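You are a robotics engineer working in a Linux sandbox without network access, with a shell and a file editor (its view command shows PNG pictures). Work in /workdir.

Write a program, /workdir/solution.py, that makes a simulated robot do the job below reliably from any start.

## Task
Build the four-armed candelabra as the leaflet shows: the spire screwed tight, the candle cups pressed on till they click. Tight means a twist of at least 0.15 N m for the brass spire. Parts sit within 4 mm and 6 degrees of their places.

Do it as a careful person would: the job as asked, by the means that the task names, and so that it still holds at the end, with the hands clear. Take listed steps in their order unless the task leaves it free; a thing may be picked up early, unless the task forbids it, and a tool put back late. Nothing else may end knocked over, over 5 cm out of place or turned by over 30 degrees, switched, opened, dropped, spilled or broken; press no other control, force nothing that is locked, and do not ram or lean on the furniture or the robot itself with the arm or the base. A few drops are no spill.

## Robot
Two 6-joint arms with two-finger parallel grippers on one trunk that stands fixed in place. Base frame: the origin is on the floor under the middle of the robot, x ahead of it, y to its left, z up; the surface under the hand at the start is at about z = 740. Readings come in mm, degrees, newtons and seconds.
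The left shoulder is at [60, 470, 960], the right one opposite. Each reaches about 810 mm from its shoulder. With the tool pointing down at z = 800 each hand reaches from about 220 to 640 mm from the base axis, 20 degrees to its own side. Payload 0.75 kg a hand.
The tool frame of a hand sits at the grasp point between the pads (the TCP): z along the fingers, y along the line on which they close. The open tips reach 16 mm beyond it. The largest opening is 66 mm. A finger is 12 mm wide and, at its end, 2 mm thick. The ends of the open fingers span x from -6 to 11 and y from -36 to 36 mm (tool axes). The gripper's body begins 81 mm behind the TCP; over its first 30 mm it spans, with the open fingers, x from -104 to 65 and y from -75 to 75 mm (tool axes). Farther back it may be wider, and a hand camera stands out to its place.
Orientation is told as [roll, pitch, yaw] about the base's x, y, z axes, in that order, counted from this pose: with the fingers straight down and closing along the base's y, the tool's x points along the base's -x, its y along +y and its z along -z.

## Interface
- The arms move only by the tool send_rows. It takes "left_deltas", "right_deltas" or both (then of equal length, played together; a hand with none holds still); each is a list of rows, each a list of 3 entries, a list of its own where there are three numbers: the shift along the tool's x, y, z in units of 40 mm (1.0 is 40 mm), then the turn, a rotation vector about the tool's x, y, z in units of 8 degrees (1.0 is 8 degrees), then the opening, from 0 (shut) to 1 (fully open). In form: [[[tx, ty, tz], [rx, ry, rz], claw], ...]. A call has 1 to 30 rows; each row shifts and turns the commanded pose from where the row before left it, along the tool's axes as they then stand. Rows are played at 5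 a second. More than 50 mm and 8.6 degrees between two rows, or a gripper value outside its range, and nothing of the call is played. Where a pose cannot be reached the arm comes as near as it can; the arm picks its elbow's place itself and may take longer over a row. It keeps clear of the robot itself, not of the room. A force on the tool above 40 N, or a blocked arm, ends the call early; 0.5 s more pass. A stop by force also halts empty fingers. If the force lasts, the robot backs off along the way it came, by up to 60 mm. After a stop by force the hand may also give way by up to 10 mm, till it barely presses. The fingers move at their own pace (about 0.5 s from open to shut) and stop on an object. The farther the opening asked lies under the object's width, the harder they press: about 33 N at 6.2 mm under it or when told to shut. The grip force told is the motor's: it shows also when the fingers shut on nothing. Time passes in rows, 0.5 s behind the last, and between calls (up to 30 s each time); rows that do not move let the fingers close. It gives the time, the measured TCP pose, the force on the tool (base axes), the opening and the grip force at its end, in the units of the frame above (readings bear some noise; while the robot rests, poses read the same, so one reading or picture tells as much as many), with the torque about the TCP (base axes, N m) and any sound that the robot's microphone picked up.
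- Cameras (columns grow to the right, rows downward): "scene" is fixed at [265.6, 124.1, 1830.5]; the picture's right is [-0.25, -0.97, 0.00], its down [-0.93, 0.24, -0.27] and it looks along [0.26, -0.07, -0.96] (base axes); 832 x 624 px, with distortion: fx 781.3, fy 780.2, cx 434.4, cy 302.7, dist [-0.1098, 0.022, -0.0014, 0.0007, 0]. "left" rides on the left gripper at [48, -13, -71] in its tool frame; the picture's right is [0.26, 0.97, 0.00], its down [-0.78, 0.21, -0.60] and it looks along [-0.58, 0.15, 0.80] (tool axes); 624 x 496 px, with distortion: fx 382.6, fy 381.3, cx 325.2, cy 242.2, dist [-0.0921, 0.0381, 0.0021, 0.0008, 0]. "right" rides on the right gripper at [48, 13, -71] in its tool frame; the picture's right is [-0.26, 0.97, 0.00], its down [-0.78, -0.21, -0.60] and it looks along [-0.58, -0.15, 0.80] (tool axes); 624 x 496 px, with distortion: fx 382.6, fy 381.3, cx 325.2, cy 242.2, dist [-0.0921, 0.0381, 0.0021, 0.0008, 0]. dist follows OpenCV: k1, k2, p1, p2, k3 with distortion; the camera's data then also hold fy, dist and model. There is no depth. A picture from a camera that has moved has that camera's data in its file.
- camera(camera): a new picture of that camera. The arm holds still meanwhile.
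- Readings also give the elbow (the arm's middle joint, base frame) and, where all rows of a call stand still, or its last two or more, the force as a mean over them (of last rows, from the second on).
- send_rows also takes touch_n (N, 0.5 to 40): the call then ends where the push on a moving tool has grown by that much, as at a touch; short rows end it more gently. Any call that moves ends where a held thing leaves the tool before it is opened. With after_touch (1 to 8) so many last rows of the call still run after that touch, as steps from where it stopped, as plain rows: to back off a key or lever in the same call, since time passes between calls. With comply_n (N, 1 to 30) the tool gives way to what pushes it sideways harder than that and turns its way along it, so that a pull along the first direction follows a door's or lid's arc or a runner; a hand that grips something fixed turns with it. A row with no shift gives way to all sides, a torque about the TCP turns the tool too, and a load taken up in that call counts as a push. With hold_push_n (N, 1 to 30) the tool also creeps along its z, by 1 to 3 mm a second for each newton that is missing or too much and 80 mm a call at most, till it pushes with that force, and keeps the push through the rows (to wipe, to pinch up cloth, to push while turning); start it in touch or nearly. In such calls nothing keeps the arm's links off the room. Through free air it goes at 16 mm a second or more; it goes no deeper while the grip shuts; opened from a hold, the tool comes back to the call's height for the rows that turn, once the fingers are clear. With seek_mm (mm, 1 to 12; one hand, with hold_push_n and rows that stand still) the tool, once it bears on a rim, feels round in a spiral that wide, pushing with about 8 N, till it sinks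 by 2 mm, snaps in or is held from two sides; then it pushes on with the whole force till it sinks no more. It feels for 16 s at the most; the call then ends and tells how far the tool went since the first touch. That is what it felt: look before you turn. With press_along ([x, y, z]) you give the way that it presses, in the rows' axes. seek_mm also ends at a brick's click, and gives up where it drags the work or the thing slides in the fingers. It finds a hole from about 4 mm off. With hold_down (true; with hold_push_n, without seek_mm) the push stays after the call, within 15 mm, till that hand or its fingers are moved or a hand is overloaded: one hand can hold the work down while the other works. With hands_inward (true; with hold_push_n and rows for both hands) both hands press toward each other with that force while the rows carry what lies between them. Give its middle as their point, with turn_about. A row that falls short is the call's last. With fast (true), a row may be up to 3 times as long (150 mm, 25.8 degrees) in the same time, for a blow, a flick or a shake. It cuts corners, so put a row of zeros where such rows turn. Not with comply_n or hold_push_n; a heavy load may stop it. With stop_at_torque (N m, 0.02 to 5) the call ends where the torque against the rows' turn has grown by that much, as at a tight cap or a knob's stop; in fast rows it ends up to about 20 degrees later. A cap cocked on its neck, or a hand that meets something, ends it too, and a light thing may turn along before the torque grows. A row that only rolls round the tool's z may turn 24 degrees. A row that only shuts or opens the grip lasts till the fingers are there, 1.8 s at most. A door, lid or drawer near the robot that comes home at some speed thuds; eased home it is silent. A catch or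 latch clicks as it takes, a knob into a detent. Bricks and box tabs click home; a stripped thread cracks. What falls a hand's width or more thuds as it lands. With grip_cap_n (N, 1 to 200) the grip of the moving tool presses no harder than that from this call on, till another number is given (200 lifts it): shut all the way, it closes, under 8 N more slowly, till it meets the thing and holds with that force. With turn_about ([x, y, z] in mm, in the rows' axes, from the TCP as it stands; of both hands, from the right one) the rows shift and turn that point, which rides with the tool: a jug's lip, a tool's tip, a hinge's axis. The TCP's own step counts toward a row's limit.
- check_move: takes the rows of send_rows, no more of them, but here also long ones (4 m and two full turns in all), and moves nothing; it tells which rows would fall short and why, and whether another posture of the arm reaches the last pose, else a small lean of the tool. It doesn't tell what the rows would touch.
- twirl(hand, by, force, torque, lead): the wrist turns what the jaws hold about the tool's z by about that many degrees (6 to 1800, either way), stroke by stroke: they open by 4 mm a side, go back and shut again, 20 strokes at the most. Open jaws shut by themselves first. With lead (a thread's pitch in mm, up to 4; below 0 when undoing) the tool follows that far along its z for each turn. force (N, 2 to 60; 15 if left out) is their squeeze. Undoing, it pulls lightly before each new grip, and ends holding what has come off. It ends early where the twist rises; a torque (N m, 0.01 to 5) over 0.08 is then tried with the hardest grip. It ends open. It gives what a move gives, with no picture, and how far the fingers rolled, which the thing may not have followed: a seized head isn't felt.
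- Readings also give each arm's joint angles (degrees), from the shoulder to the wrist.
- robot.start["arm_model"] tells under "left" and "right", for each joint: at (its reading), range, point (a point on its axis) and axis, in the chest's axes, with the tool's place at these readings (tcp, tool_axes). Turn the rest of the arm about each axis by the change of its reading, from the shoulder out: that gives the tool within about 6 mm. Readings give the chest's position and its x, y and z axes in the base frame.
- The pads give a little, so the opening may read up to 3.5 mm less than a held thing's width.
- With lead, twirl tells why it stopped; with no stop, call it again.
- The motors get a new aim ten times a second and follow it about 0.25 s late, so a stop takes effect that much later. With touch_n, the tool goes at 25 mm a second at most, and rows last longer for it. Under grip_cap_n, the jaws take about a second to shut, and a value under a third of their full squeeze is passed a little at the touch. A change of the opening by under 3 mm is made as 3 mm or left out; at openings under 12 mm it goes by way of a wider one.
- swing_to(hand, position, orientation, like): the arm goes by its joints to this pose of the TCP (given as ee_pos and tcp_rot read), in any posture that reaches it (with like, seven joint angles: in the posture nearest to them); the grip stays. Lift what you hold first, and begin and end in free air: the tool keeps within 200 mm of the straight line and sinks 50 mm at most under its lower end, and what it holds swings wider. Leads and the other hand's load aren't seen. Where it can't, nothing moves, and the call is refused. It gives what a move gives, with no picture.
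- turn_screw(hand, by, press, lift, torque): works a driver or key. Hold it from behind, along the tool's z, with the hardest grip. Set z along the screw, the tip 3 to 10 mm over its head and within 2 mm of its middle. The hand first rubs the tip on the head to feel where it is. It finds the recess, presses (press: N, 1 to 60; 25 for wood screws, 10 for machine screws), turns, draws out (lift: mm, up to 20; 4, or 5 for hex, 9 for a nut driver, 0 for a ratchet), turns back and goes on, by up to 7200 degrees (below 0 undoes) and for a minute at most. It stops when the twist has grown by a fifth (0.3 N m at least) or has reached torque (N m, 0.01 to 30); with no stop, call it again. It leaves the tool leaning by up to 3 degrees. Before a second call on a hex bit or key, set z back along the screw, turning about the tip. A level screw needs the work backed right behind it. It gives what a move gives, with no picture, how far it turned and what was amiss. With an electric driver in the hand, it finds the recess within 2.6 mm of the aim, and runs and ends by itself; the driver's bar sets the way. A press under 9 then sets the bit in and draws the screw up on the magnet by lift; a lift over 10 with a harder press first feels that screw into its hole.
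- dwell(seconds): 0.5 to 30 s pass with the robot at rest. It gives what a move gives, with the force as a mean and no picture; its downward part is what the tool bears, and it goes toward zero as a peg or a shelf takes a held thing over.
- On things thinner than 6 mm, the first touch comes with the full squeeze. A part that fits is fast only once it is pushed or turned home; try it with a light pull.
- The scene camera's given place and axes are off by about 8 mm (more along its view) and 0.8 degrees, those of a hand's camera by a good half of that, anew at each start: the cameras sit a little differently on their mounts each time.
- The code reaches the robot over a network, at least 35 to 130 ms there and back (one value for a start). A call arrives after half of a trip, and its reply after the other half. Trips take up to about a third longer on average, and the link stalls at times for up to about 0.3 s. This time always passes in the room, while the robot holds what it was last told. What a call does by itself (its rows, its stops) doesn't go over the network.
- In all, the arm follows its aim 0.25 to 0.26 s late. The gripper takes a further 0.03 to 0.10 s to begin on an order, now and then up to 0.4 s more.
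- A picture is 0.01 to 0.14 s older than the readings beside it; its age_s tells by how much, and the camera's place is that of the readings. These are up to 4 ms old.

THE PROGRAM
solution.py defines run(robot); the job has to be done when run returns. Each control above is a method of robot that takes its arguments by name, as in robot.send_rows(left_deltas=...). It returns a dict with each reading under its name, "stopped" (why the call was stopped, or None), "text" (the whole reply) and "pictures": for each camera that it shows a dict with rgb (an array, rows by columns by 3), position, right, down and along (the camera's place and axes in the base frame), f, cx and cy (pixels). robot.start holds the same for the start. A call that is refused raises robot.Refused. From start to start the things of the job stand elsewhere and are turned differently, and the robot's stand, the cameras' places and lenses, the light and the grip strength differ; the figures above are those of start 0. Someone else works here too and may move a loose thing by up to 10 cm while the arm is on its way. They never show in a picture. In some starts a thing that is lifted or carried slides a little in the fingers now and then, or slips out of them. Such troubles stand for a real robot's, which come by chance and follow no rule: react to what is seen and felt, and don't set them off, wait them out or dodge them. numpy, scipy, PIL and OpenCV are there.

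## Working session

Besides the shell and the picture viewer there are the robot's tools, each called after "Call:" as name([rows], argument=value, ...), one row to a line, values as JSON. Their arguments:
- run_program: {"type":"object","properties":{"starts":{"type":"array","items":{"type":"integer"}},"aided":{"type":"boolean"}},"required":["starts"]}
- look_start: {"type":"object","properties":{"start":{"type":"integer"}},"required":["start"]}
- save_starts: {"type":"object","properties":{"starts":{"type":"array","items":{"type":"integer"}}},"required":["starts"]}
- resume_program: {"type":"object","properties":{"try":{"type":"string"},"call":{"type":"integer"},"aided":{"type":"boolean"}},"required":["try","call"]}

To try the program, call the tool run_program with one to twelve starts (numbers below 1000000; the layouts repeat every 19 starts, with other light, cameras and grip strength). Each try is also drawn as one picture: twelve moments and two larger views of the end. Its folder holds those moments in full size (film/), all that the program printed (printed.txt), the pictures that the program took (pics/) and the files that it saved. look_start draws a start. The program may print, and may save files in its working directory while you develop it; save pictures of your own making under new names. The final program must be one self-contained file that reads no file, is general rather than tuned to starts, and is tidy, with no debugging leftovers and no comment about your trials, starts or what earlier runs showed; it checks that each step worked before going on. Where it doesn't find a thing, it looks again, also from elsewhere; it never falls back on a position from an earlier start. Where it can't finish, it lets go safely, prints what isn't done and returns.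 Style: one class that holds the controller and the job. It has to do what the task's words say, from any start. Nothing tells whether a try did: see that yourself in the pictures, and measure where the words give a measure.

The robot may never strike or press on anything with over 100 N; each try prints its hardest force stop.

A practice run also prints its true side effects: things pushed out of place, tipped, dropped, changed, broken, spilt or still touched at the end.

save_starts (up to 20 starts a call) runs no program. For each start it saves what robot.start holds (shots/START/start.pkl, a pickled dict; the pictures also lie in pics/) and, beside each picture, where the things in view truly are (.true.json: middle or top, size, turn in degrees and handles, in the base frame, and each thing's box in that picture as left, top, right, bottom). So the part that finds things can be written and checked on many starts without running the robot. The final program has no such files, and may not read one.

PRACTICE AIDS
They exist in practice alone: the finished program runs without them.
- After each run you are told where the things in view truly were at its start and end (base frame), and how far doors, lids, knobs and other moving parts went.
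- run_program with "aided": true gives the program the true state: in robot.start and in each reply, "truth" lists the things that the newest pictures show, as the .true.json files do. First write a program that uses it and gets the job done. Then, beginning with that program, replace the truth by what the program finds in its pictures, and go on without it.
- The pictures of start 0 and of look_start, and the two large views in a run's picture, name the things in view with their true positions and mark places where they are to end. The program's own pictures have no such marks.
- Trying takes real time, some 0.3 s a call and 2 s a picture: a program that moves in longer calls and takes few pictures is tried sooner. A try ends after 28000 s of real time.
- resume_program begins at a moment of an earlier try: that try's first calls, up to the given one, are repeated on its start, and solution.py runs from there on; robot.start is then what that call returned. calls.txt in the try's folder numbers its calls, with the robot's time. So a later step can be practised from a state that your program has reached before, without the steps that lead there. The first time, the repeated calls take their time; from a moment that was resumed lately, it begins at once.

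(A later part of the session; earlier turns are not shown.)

```bash
cd /workdir && cat src/a_kin.py src/c_shape.py src/c_sparts.py src/f_room.py
```

```text
"""Builds the four-armed candelabra with two soft arms and three cameras.

The robot first calibrates its joints and cameras from its own pictures. It then finds the
parts by fitting their outlines to the pictures, and assembles them in the leaflet's order.
Lengths are in mm, angles in radians; a pose is a 4 x 4 matrix in the base frame.
"""
from contextlib import suppress
from copy import copy
from functools import cache, partial
from types import SimpleNamespace

import cv2
import numpy as np
from scipy import ndimage, sparse
from scipy.interpolate import CubicSpline
from scipy.spatial import ConvexHull, cKDTree
from scipy.spatial.transform import Rotation

rad, invert = np.radians, np.linalg.inv
HANDS = ("left", "right")
SIDE = {"left": -1, "right": 1}
OTHER = {"left": "right", "right": "left"}
UP = np.array([0.0, 0.0, 1.0])
TABLE = 740.0
OPEN = 66.0

# ---------------------------------------------------------------- poses


def unit(v):
    v = np.asarray(v, float)
    return v / np.maximum(np.linalg.norm(v, axis=-1, keepdims=True), 1e-12)


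def norm(v):
    return np.linalg.norm(v, axis=-1)


def turn(axis, angle):
    """Poses that turn about the x (0), y (1) or z (2) axis."""
    angle = np.asarray(angle, float)
    out = np.tile(np.eye(4), angle.shape + (1, 1))
    i, j = (axis + 1) % 3, (axis + 2) % 3
    out[..., i, i] = out[..., j, j] = np.cos(angle)
    out[..., j, i] = np.sin(angle)
    out[..., i, j] = -np.sin(angle)
    return out


def shift(x, y, z):
    x, y, z = np.broadcast_arrays(x, y, z)
    out = np.tile(np.eye(4), x.shape + (1, 1))
    out[..., :3, 3] = np.stack([x, y, z], -1)
    return out


def pose_of(rotation, place):
    out = shift(*place)
    out[:3, :3] = rotation
    return out


def facing(z, x, place):
    """The pose with this z axis whose x axis is nearest to x."""
    z = unit(z)
    x = unit(x - z * np.dot(x, z))
    return pose_of(np.column_stack([x, np.cross(z, x), z]), place)


def carry(pose, points):
    return points @ np.swapaxes(pose[..., :3, :3], -1, -2) + pose[..., None, :3, 3]


def nudged(pose, step):
    """The pose shifted by step[:3] and turned about its origin by step[3:], in base axes."""
    return pose_of(Rotation.from_rotvec(step[3:]).as_matrix() @ pose[:3, :3], pose[:3, 3] + step[:3])


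def step_between(start, end):
    spin = Rotation.from_matrix(end[:3, :3] @ start[:3, :3].T).as_rotvec()
    return np.r_[end[:3, 3] - start[:3, 3], spin]


def angle_between(a, b):
    return np.arccos(np.clip(np.sum(unit(a) * unit(b), -1), -1, 1))


# ---------------------------------------------------------------- the arms

UPPER_ARM, ELBOW_CRANK, FOREARM, HAND_LENGTH = 305.9, rad(11.23), 300.0, 199.75
JOINT_MIN = rad([-170, -100, 16, -171, 8, -171])
JOINT_MAX = rad([170, 69.9, 174, 171, 122, 171])
FINGERS_DOWN = np.diag([-1.0, 1.0, -1.0])


def shoulder(hand):
    return np.array([60.0, -470.0 * SIDE[hand], 960.0])


def links(hand, q):
    """Poses of the elbow, the wrist and the tool for joint angles q (..., 6)."""
    q, s = np.asarray(q, float), SIDE[hand]
    crank = shift(UPPER_ARM * np.sin(ELBOW_CRANK), 0, UPPER_ARM * np.cos(ELBOW_CRANK))
    elbow = shift(*shoulder(hand)) @ turn(2, s * q[..., 0]) @ turn(1, q[..., 1]) @ crank
    elbow = elbow @ turn(1, q[..., 2] - np.pi / 2)
    wrist = elbow @ shift(FOREARM, 0, 0) @ turn(0, s * q[..., 3])
    tool = wrist @ turn(1, q[..., 4]) @ turn(0, s * q[..., 5]) @ shift(HAND_LENGTH, 0, 0)
    return elbow, wrist, tool @ turn(1, np.pi / 2)


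def forward(hand, q):
    return links(hand, q)[2]


def inverse(hand, tool):
    """Joint angles for tool poses, with the wrist bent forward; NaN beyond the arm's length."""
    s = SIDE[hand]
    w = tool[..., :3, 3] - HAND_LENGTH * tool[..., :3, 2] - shoulder(hand)
    bearing, r, d = np.arctan2(w[..., 1], w[..., 0]), norm(w[..., :2]), norm(w)
    with np.errstate(invalid="ignore"):
        at_shoulder = np.arccos((UPPER_ARM**2 + d**2 - FOREARM**2) / (2 * UPPER_ARM * d))
        at_elbow = np.arccos((UPPER_ARM**2 + FOREARM**2 - d**2) / (2 * UPPER_ARM * FOREARM))
    q2 = np.arctan2(r, w[..., 2]) - at_shoulder - ELBOW_CRANK
    q3 = np.pi - at_elbow + ELBOW_CRANK
    m = turn(1, np.pi / 2 - q2 - q3) @ turn(2, -bearing) @ tool @ turn(1, -np.pi / 2)
    q4, q6 = np.arctan2(m[..., 1, 0], -m[..., 2, 0]), np.arctan2(m[..., 0, 1], m[..., 0, 2])
    q5 = np.arccos(np.clip(m[..., 0, 0], -1, 1))
    return np.stack([s * bearing, q2, q3, s * q4, q5, s * q6], -1)


def jacobian(hand, q):
    """How the tool's place and turn follow each joint (6 x 6)."""
    tool, moved = forward(hand, q), forward(hand, q + 1e-5 * np.eye(6))
    return np.column_stack([step_between(tool, m) for m in moved]) / 1e-5


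def gravity_torque(hand, q, load=0.0):
    """Rough torque on each joint, in N m, of the arm's own weight and of so many kg at the tool."""
    def energy(angles):
        elbow, wrist, tool = links(hand, angles)
        gripper = tool[..., 2, 3] - 110 * tool[..., 2, 2] - 8 * tool[..., 2, 0]
        return 9.81e-3 * (0.83 * elbow[..., 2, 3] + 0.48 * wrist[..., 2, 3] + 0.7 * gripper + load * tool[..., 2, 3])
    q = np.asarray(q, float)[..., None, :]
    return (energy(q) - energy(q + 1e-4 * np.eye(6))) / 1e-4


def read_pose(reply, hand):
    spin = Rotation.from_euler("xyz", reply[hand + "_tcp_rot"], degrees=True).as_matrix()
    return pose_of(spin @ FINGERS_DOWN, reply[hand + "_ee_pos"])


def read_joints(reply, hand):
    """Motor angles, refined beyond their rounding by the finer reading of the tool's place."""
    q = rad(np.delete(reply[hand + "_joint angles"], 2))
    weight = 1 / np.r_[[0.07] * 3, rad([0.04] * 9)]
    lever = np.vstack([jacobian(hand, q), np.eye(6)])
    miss = np.r_[step_between(forward(hand, q), read_pose(reply, hand)), np.zeros(6)]
    return q + np.linalg.lstsq(lever * weight[:, None], miss * weight, rcond=None)[0]


# ---------------------------------------------------------------- shapes of the parts

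GRAIN = 0.9


def lattice(*axes):
    return np.stack(np.meshgrid(*axes, indexing="ij"), -1).reshape(-1, len(axes))


def skin(rings, square=False, grain=GRAIN):
    """Surface points and normals of rings: centre (3), axis (3), radius, radial and axial normal."""
    count = 4 * (1.7 * rings[:, 6] / grain + 1).astype(int)
    angle = np.concatenate([2 * np.pi * (np.arange(n) + 0.5) / n for n in count])[:, None]
    rings = np.repeat(rings, count, 0)
    spoke = out = np.cos(angle) * np.cross([0, 1, 0], rings[:, 3:6]) + np.sin(angle) * [0, 1, 0]
    if square:
        spoke = spoke / np.abs(spoke).max(1, keepdims=True)
        out = np.trunc(spoke)
    return rings[:, :3] + rings[:, 6:7] * spoke, rings[:, 7:8] * out + rings[:, 8:9] * rings[:, 3:6]


def turned(profile, at=(0, 0, 0), square=False):
    """A round or square solid from its outline (radius, height, radius, ...), from the bottom up."""
    def rings_of(places, normals):
        return np.c_[np.outer(places[:, 1], UP) + at, np.tile(UP, (len(places), 1)), places[:, 0], normals]

    profile = np.reshape(profile, (-1, 2)).astype(float)
    sides = np.diff(profile, axis=0)
    outward = unit(sides) @ [[0, -1], [1, 0]]
    count = (norm(sides) / GRAIN).astype(int) + 1
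    places = np.concatenate([np.linspace(a, a + d, 2 * n + 1)[1::2] for a, d, n in zip(profile, sides, count)])
    rings = rings_of(places, np.repeat(outward, count, 0))
    convex = np.sum(sides[1:] * outward[:-1], 1) < 0
    corners, before = skin(rings_of(profile[1:-1], outward[:-1])[convex], square)
    creases = [np.c_[corners, before, skin(rings_of(profile[1:-1], outward[1:])[convex], square)[1]]]
    walls = rings[rings[:, 7] > 0.2]
    for x, y in [(1, 1), (1, -1), (-1, 1), (-1, -1)] * square:
        faces = [np.outer(walls[:, 7], way) + np.outer(walls[:, 8], UP) for way in ([x, 0, 0], [0, y, 0])]
        creases.append(np.hstack([walls[:, :3] + np.outer(walls[:, 6], [x, y, 0])] + faces))
    return SimpleNamespace(skin=np.hstack(skin(rings, square)), creases=np.vstack(creases),
                           rings=walls[:0] if square else walls)


def tube(path, radius):
    """A bent rod through these (x, z) points."""
    path = np.insert(np.reshape(path, (-1, 2)), 1, 0, axis=1).astype(float)
    along = np.r_[0, np.cumsum(norm(np.diff(path, axis=0)))]
    curve, marks = CubicSpline(along, path), np.arange(0, along[-1], GRAIN)
    rings = np.c_[curve(marks), unit(curve(marks, 1)), np.tile([radius, 1, 0], (len(marks), 1))]
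    return SimpleNamespace(skin=np.hstack(skin(rings)), creases=np.zeros((0, 9)), rings=rings)


def bar(low, high, grain=GRAIN):
    """A box between two corners."""
    points = lattice(*[np.linspace(a, b, int((b - a) / grain) + 2) for a, b in zip(low, high)])
    out = (points == high).astype(float) - (points == low)
    faces = np.abs(out).sum(1)
    edges = out[faces == 2]
    first = edges * (np.abs(edges).cumsum(1) == 1)
    return SimpleNamespace(skin=np.c_[points, unit(out)][faces > 0], rings=np.zeros((0, 9)),
                           creases=np.c_[points[faces == 2], first, edges - first])


def moved(piece, pose):
    def move(table):
        turned_columns = [table[:, i:i + 3] @ pose[:3, :3].T for i in range(3, min(table.shape[1], 9), 3)]
        return np.hstack([carry(pose, table[:, :3])] + turned_columns)
    return SimpleNamespace(skin=move(piece.skin), creases=move(piece.creases),
                           rings=np.c_[move(piece.rings[:, :6]), piece.rings[:, 6:]])


def cropped(piece, centre, radius):
    return SimpleNamespace(**{key: table[norm(table[:, :3] - centre) < radius] for key, table in vars(piece).items()})


def thinned(points, spacing):
    return points[np.sort(np.unique(np.floor(points[:, :3] / spacing) @ [1e8, 1e4, 1], return_index=True)[1])]


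def solid(pieces, folds=1, rod=False):
    """Joins pieces. It looks the same after so many turns about z (0: round), and may have the steel rod on z.

    The core lies just under the skin and tells what the solid hides."""
    shape = SimpleNamespace(**{key: np.vstack([getattr(p, key) for p in pieces]) for key in ("skin", "creases", "rings")},
                            folds=folds, rod=rod)
    shape.core = thinned(shape.skin[:, :3] - 1.3 * shape.skin[:, 3:], 0.9).astype(np.float32)
    shape.cloud, shape.screen = thinned(shape.skin, 2.5), thinned(shape.core, 2.0)
    shape.inner = (shape.cloud[:, :3] - 2 * shape.cloud[:, 3:])[::len(shape.cloud) // 120 + 1]
    low, high = shape.cloud[:, :3].min(0), shape.cloud[:, :3].max(0)
    shape.middle = (low + high) / 2
    shape.reach = norm(shape.cloud[:, :3] - shape.middle).max()
    return shape


SOCKET, PIN, TENON = 29.0, 72.0, 22.0
QUARTERS = turn(2, np.arange(4) * np.pi / 2)
TRAY_HALF, FELT, RIM = np.array([120.3, 360.3]), 12.0, 7.2
RACK_PLACE, RACK_HOLES = shift(-10, 250, 46), (-75, -25, 25, 75)
PEGS = [(85, -140 - 60 * i, 3, 12) for i in range(4)] + [(95, 90, 3, 12), (90, 150, 4, 12), (75, 235, 4, 14), (80, 320, 4, 14)] \
    + [(x, y, 6, 15) for x in (-80, 5) for y in (-190, -280)]


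def make_tray():
    (x, y), pegs = TRAY_HALF, [turned([r, 0, r, h, 0, h], (x, y, FELT)) for x, y, r, h in PEGS]
    rims = [bar((x - RIM, -y, 0), (x, y, FELT), 2), bar((-x, y - RIM, 0), (x, y, FELT), 2)]
    return solid(rims + [moved(rim, QUARTERS[2]) for rim in rims] + pegs + [moved(SHAPES["rack"], RACK_PLACE)])


def make_shapes():
    def hole(x, y, z, half):
        return turned([half + 1, z, half, z, half, z - 1], (x, y, 0), square=True)

    socket = [turned([0, 0, 9.4, 0, 9.4, 26.7, 0, 26.7], (SOCKET, 0, 0)), hole(SOCKET, 0, 26.7, 4.2), bar((12, -3, 6), (20.5, 3, 22.5))]
    return dict(
        rack=solid([bar((-12, -95, -32), (12, 95, 0), 1.2)] + [hole(0, y, 0, 4.4) for y in RACK_HOLES], folds=2),
        foot=solid([turned([0, 0, 62.5, 0, 62.5, 6, 61.5, 8.5, 55, 11, 45, 18, 28, 25, 15.5, 29.5, 15.3, 34, 0, 34]),
                    turned([3.5, 34, 3.5, 164, 2.4, 171], square=True), turned([3, 169, 3, 186, 0, 186])], folds=4, rod=True),
        stem=solid([turned([5, 1, 5, 0, 14, 0, 14.3, 3, 10.8, 5.8, 10.1, 9.7, 15.3, 15, 18, 21.3, 18.7, 27.7, 17, 34.8, 12.9, 45.8,
                            9.8, 55, 9.8, 59, 12.6, 63.5, 13.4, 66, 5, 66, 5, 65])], folds=0),
        hub=solid([turned([0, 0, 12.4, 0, 12.4, 40, 0, 40]), hole(0, 0, 40, 3.7)]
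                  + [moved(piece, quarter) for quarter in QUARTERS for piece in socket], folds=4),
        knop=solid([turned([4.9, 1, 4.9, 0, 12, 0, 12, 3, 9.7, 5.5, 13.2, 12, 14.3, 17, 13.2, 22, 9.7, 28.5, 12, 31, 12, 34,
                            4.9, 34, 4.9, 33])], folds=0),
        spire=solid([turned([3.4, 1, 3.4, 0, 11.2, 0, 11.2, 14, 6.3, 19.7, 9.3, 26.3, 8.5, 29, 4.2, 36, 2.9, 46, 0.7, 58, 0, 58])],
                    folds=0),
        arm=solid([turned([0, -22, 3.1, -22, 4, -20.5, 4, 0], square=True),
                   turned([0, 0, 7, 0, 7, 3.5, 6.5, 5.5, 6.5, 20.4, 4.4, 25, 1.5, 27.7, 0, 27.7]),
                   tube([6, 14.8, 16, 18.1, 25, 14.1, 30.1, 6.6, 33.9, -2, 41.2, -11.6, 52, -15, 62.4, -11.2, 69.5, -3.7, 72, 4.7], 3.5),
                   turned([3.5, 4.7, 6.7, 9, 6.8, 20, 9.4, 24, 9.4, 24.6, 3.5, 24.6, 3.5, 42, 1.3, 45.4, 0, 45.4], (PIN, 0, 0))],
                  folds=1),
        pan=solid([turned([4.3, 1, 4.3, 0, 10, 0, 18, 3, 24.1, 8.5, 24.1, 9, 18, 5, 7.9, 3, 7.9, 10, 4.3, 10, 4.3, 9])], folds=0),
        cup=solid([turned([4.5, 1, 4.5, 0, 8.8, 0, 8.8, 3.6, 6.9, 7, 7.6, 12.2, 12.4, 16.5, 12.7, 33.3, 15.6, 37.3, 15.6, 38, 11.6, 38,
                           10.3, 33, 10, 19, 0, 19])], folds=0))


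# ---------------------------------------------------------------- room to move

FAR, FIELD_CELL, GRAZE = 30.0, 1.5, 1.5
PEG = solid([turned([4, 0, 4, 13, 0, 13])])
STAND = [((-400, -900, 0), (205, 900, 800)), ((-400, -360, 0), (100, 360, 2000)),
         ((-50, 360, 0), (170, 580, 1000)), ((-50, -580, 0), (170, -360, 1000))]


def distance_to_shape(shape, pose, points):
    if not hasattr(shape, "field"):
        shape.corner = shape.skin[:, :3].min(0) - FAR - 2
        cells = np.rint((shape.skin[:, :3] - shape.corner) / FIELD_CELL).astype(int)
        empty = np.ones(cells.max(0) + int(FAR / FIELD_CELL) + 2, bool)
        empty[tuple(cells.T)] = False
        shape.field = np.minimum(ndimage.distance_transform_edt(empty, FIELD_CELL), FAR).astype(np.float32)
    cells = np.rint((carry(invert(pose), points) - shape.corner) / FIELD_CELL).astype(int)
    return shape.field.ravel()[np.ravel_multi_index(np.moveaxis(cells, -1, 0), shape.field.shape, mode="clip")]


def distance_to_box(frame, low, high, points):
    local = carry(invert(frame), points)
    beyond = np.maximum(low - local, local - high)
    return norm(np.maximum(beyond, 0)) + np.minimum(beyond.max(-1), 0)


def distances(room, points):
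    """How far points lie from the room's boxes, shapes and robot blocks; FAR at the most."""
    flat = points.reshape(-1, 3)
    out, (x, y, z) = np.full(len(flat), FAR), flat.T.copy()
    lowest, highest = flat.min(0), flat.max(0)
    for low, high, measure in room:
        if (low < highest).all() and (high > lowest).all():
            near = np.flatnonzero((z < high[2]) & (z > low[2]) & (x > low[0]) & (x < high[0]) & (y > low[1]) & (y < high[1]))
            if len(near):
                out[near] = np.minimum(out[near], measure(flat[near]))
    return out.reshape(points.shape[:-1])


def obstacle(corners, measure):
    return corners.min(0) - FAR, corners.max(0) + FAR, measure


def shape_obstacle(shape, pose):
    return obstacle(carry(pose, shape.cloud[:, :3]), partial(distance_to_shape, shape, pose))


def box_obstacle(frame, low, high):
    return obstacle(carry(frame, lattice(*zip(low, high))), partial(distance_to_box, frame, np.array(low), np.array(high)))


def block_obstacle(shape, pose):
    def measure(points):
        return (carry(invert(pose), points) @ shape.planes[:, :3].T + shape.planes[:, 3]).max(1) - 8
    return obstacle(carry(pose, shape.corners), measure)


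def furniture(tray, leaflet):
    boxes = [(tray, (-900, -1500, -300), (900, 1500, -GRAZE)), (tray, (*-TRAY_HALF, -9), (*TRAY_HALF, FELT - GRAZE)),
             (leaflet @ turn(1, rad(30)), (-2, -228, -10), (150, 228, 305))] + [(np.eye(4), *box) for box in STAND]
    return [box_obstacle(*box) for box in boxes] + [shape_obstacle(PEG, tray @ shift(x, y, FELT)) for x, y, _, _ in PEGS]


def hand_probes(tip_spacing, spacing):
    """Points on the shut hand: place, how each follows the opening, and the room that it needs."""
    finger = FINGERS[0].surface
    finger = np.vstack([thinned(finger[finger[:, 2] > -6], tip_spacing), thinned(finger[finger[:, 2] <= -6], spacing / 2)])
    body = thinned(np.vstack([b.surface for b in GRIPPER]), spacing)
    need = np.interp(finger[:, 2], [-60, -10, 10], [6, 2.5, 0.7])
    return np.vstack([np.c_[finger * [1, side, 1], np.full(len(finger), side / 2), need] for side in (1, -1)]
                     + [np.c_[body, np.tile([0, 9], (len(body), 1))]])


HAND_PROBES, COARSE_PROBES = hand_probes(3.5, 17), hand_probes(9, 24)
HAND_CORNERS = np.insert(np.vstack([carry(pose, b.corners) for b, pose in hand_blocks(np.eye(4), 20)]), 3, 1, axis=1)
FOREARM_PROBES = thinned(FOREARM_BLOCK.surface[FOREARM_BLOCK.surface[:, 0] > -220], 26)


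def hand_points(tool, gap, probes=HAND_PROBES):
    return carry(tool, probes[:, :3] + np.outer(probes[:, 3], [0, gap, 0]))


def spare_room(room, hand, q, gap, probes=HAND_PROBES, load=None):
    """By how much an arm, and the points that it carries, have more room than they need, at each posture."""
    _, wrist, tool = links(hand, q)
    points = [hand_points(tool, gap, probes), carry(wrist, FOREARM_PROBES)] + ([] if load is None else [carry(tool, load)])
    need = np.r_[probes[:, 4], np.full(len(FOREARM_PROBES), 12), np.zeros(0 if load is None else len(load))]
    return (distances(room, np.concatenate(points, -2)) - need).min(-1)


# ---------------------------------------------------------------- grasps

# Where a part may be taken: a place, the width there, the fingers' headings and skews in degrees, and a merit.
EVERY_WAY, SKEWED = range(0, 360, 15), range(-75, 91, 15)
GRIP_SITES = dict(
    foot=[((0, 0, 48), 7, [0], [0], 0), ((0, 0, 60), 7, [0], [0], -0.3)],
    stem=[((0, 0, 27), 37.4, [0], [0], 0), ((0, 0, 58), 20, [0], [0], -0.8)],
    hub=[((0, 0, 33), 24.8, [0, 22, 45, 68], [0], 0), ((0, 0, 25), 24.8, [45], [0], 0),
         ((SOCKET, 0, 17), 18.8, range(0, 360, 30), [0], -0.8)],
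    knop=[((0, 0, 17), 28.6, [0], [0], 0)],
    spire=[((0, 0, 8), 22.4, [0], [0], 0), ((0, 0, 12), 22.4, [0], [0], 0), ((0, 0, 26.5), 18.6, [0], [0], -0.1)],
    arm=[((0, 0, 7), 13, EVERY_WAY, [0], 0), ((0, 0, 15), 13, EVERY_WAY, [0], 0), ((PIN, 0, 14), 13.6, EVERY_WAY, [0], -1.3)],
    pan=[((0, 0, 8.7), 48.2, [0], [0], 0)],
    cup=[((0, 0, 21), 25, [0], [0], 0), ((0, 0, 29), 25, [0], [0], 0), ((0, 0, 3), 17.6, [0], [0], -0.8)])
# Grasps that are only good enough to fetch a part from an awkward place.
ROUGH_SITES = dict(
    foot=[], pan=[((x, 0, 8.7), 48, [0], [0], 0) for x in (-3.5, 3.5)], hub=[((0, 0, 20), 40, [0, 45], [90], 0)],
    stem=[((0, 0, z), width, [0], SKEWED[2:9], 0) for z, width in ((24, 38), (32, 38), (57, 24))],
    knop=[((0, 0, 17), 34, [0], SKEWED, 0)],
    spire=[((0, 0, z), width, [0], SKEWED[1:10], 0) for z, width in ((5, 24), (9, 24), (26, 19), (38, 8))]
    + [((0, 0, 29), 58, [0], [80, 85, 90, 95, 100], -0.5)],
    arm=[((x, 0, z), width, [75, 90, 105, 255, 270, 285], [skew, -skew], merit) for x, z, width, skew, merit in (
        (0, -12, 8, 0, 0), (0, 20, 13, 0, 0), (PIN, 12, 14, 0, 0), (PIN, 33, 7, 0, -0.5), (31, 4.5, 7, 25, -0.5),
        (17, 18, 7, 90, -0.5), (52, -15, 7, 90, -0.5))],
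    cup=[((0, 0, z), width, [0], SKEWED, 0) for z, width in ((5, 20), (19, 38), (23, 32), (28, 32))])
PAD_MIDDLE = 3.0


def pinch(points, tool, opening):
    """Where fingers that close from this opening meet the points: the width, its middle and both contact patches."""
    x, y, z = carry(invert(tool), points).T
    low, high, slant = (np.interp(z, FINGER_SLICES[::-1, 0], FINGER_SLICES[::-1, i]) for i in (1, 2, 3))
    between = (z < 15.5) & (x > low) & (x < high) & (np.abs(y) - slant < opening / 2)
    if not between.any():
        return 0, 0, []
    x, y, z, slant = x[between], y[between], z[between], slant[between]
    ends = [np.max(side * y - slant) for side in (1, -1)]
    return sum(ends), (ends[0] - ends[1]) / 2, [np.c_[x, z][side * y - slant > end - 0.6] for side, end in zip((1, -1), ends)]


@cache
def grasps(kind, rough=False):
    """The ways to hold a part: the tool's pose on it, the width, the opening beforehand, a merit and a leeway."""
    shape, found = SHAPES[kind], []
    points, back = thinned(shape.skin, 1.3)[:, :3], shift(0, 0, -np.arange(0, 40, 8.0))
    depths, offside, spares = ([8, 12, 14.5], 0.4, [12, 7]) if rough else ([2, 6, 9, 12], 0, [16, 11, 8])
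    for place, width, headings, skews, merit in GRIP_SITES[kind] * (kind != "arm" or not rough) + ROUGH_SITES[kind] * rough:
        near = points[norm(points - place) < 50]
        for heading, skew, tilt, depth in lattice(headings, skews, range(0, 170, 10), depths):
            for roll in (0, 180):
                tool = shift(*place) @ turn(2, rad(heading)) @ turn(0, rad(skew)) @ turn(1, rad(180 + tilt)) @ turn(2, rad(roll))
                tool = tool @ shift(-PAD_MIDDLE * (kind != "spire" or tilt > 0), 0, -depth)
                gap, middle, patches = pinch(near, tool, width + 12)
                if abs(middle) > 0.7 + 10 * offside or not 0.9 * width - 1 - 20 * offside < gap < width + 7:
                    continue
                tool, contact = tool @ shift(0, middle * rough, 0), np.vstack(patches)
                askew, outermost = norm(patches[0].mean(0) - patches[1].mean(0)), max(p[:, 1].mean() for p in patches)
                if askew > max(3, offside * gap) or not -14 < outermost < 13 + 2 * rough:
                    continue
                for opening in np.minimum(gap + np.array(spares), OPEN):
                    if distance_to_shape(shape, np.eye(4), hand_points(tool @ back, opening, COARSE_PROBES)).min() > 2.2:
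                        shallow = np.interp(outermost, [-14, -4, 6, 9, 12, 15], [0.5, 0, 0, 0.25, 1.2, 2.5])
                        firm = 0.1 * min(norm(contact.std(0)), 4) - 3 * rough * askew / gap
                        found.append((tool, gap, opening, merit + firm - shallow + (opening - gap) / 25, 2.0 * rough))
                        break
    return found


def grasp_table(found):
    return SimpleNamespace(**dict(zip(("tools", "widths", "openings", "merits", "leeways"), map(np.array, zip(*found)))))


def symmetries(kind):
    return turn(2, np.arange(0, 2 * np.pi - 1e-6, 2 * np.pi / (SHAPES[kind].folds or 36)))


def nearest_like(kind, pose, other):
    """Among the poses at which a part looks as at this one, the nearest to the other."""
    folds, between = SHAPES[kind].folds, invert(pose) @ other
    angle = np.arctan2(between[1, 0] - between[0, 1], between[0, 0] + between[1, 1])
    return pose @ turn(2, np.round(angle * folds / (2 * np.pi)) * 2 * np.pi / folds if folds else angle)


# The leans, in degrees, at which a part rests on a flat top.
RESTS = dict(foot=[0], stem=[0, 90], hub=[0], knop=[0, 90], spire=[0, 95], arm=[90, -90], pan=[0], cup=[0, 78])
WAITING_PLACES = [(290, 120), (290, -170), (330, 290), (330, -300), (470, 0)]
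MASS = dict(foot=0.6, stem=0.3, hub=0.35, knop=0.12, spire=0.08, arm=0.09, pan=0.05, cup=0.06)
STROKE, TIGHT, THREAD, PITCH, SPIRE_OPENING = rad(160), 0.15, 6.0, 1.0, 38.0
HOVER, LIFT, REGRASP, MOUTH_RANGE, PECK, PUSHING_GAP = 48.0, 40.0, 2.0, 48.0, 6.0, 4.0
EASY_REACH = 640.0
JOINT_LEVERS = np.array([600.0, 600.0, 450.0, 200.0, 220.0, 120.0])


def remoteness(kind, pose):
    """How far a pose is from the shoulder on whose side of the tray parts of this kind mostly lie."""
    return norm(pose[:3, 3] - shoulder("left" if kind == "arm" else "right"))


# How high a part stays before it is screwed or pressed home.
PROUD = dict(spire=THREAD, cup=7.0)
# How each part sits on its host, and how far it slides on.
SEATS = dict(stem=("foot", shift(0, 0, 34)[None], 152), hub=("foot", shift(0, 0, 100)[None], 86),
             knop=("foot", shift(0, 0, 140)[None], 46), spire=("foot", shift(0, 0, 174)[None], 12),
             arm=("hub", QUARTERS @ shift(SOCKET, 0, 26.7), TENON), pan=("arm", shift(PIN, 0, 24.6)[None], 20.8),
             cup=("arm", shift(PIN, 0, 34.6)[None], 10.8))
```

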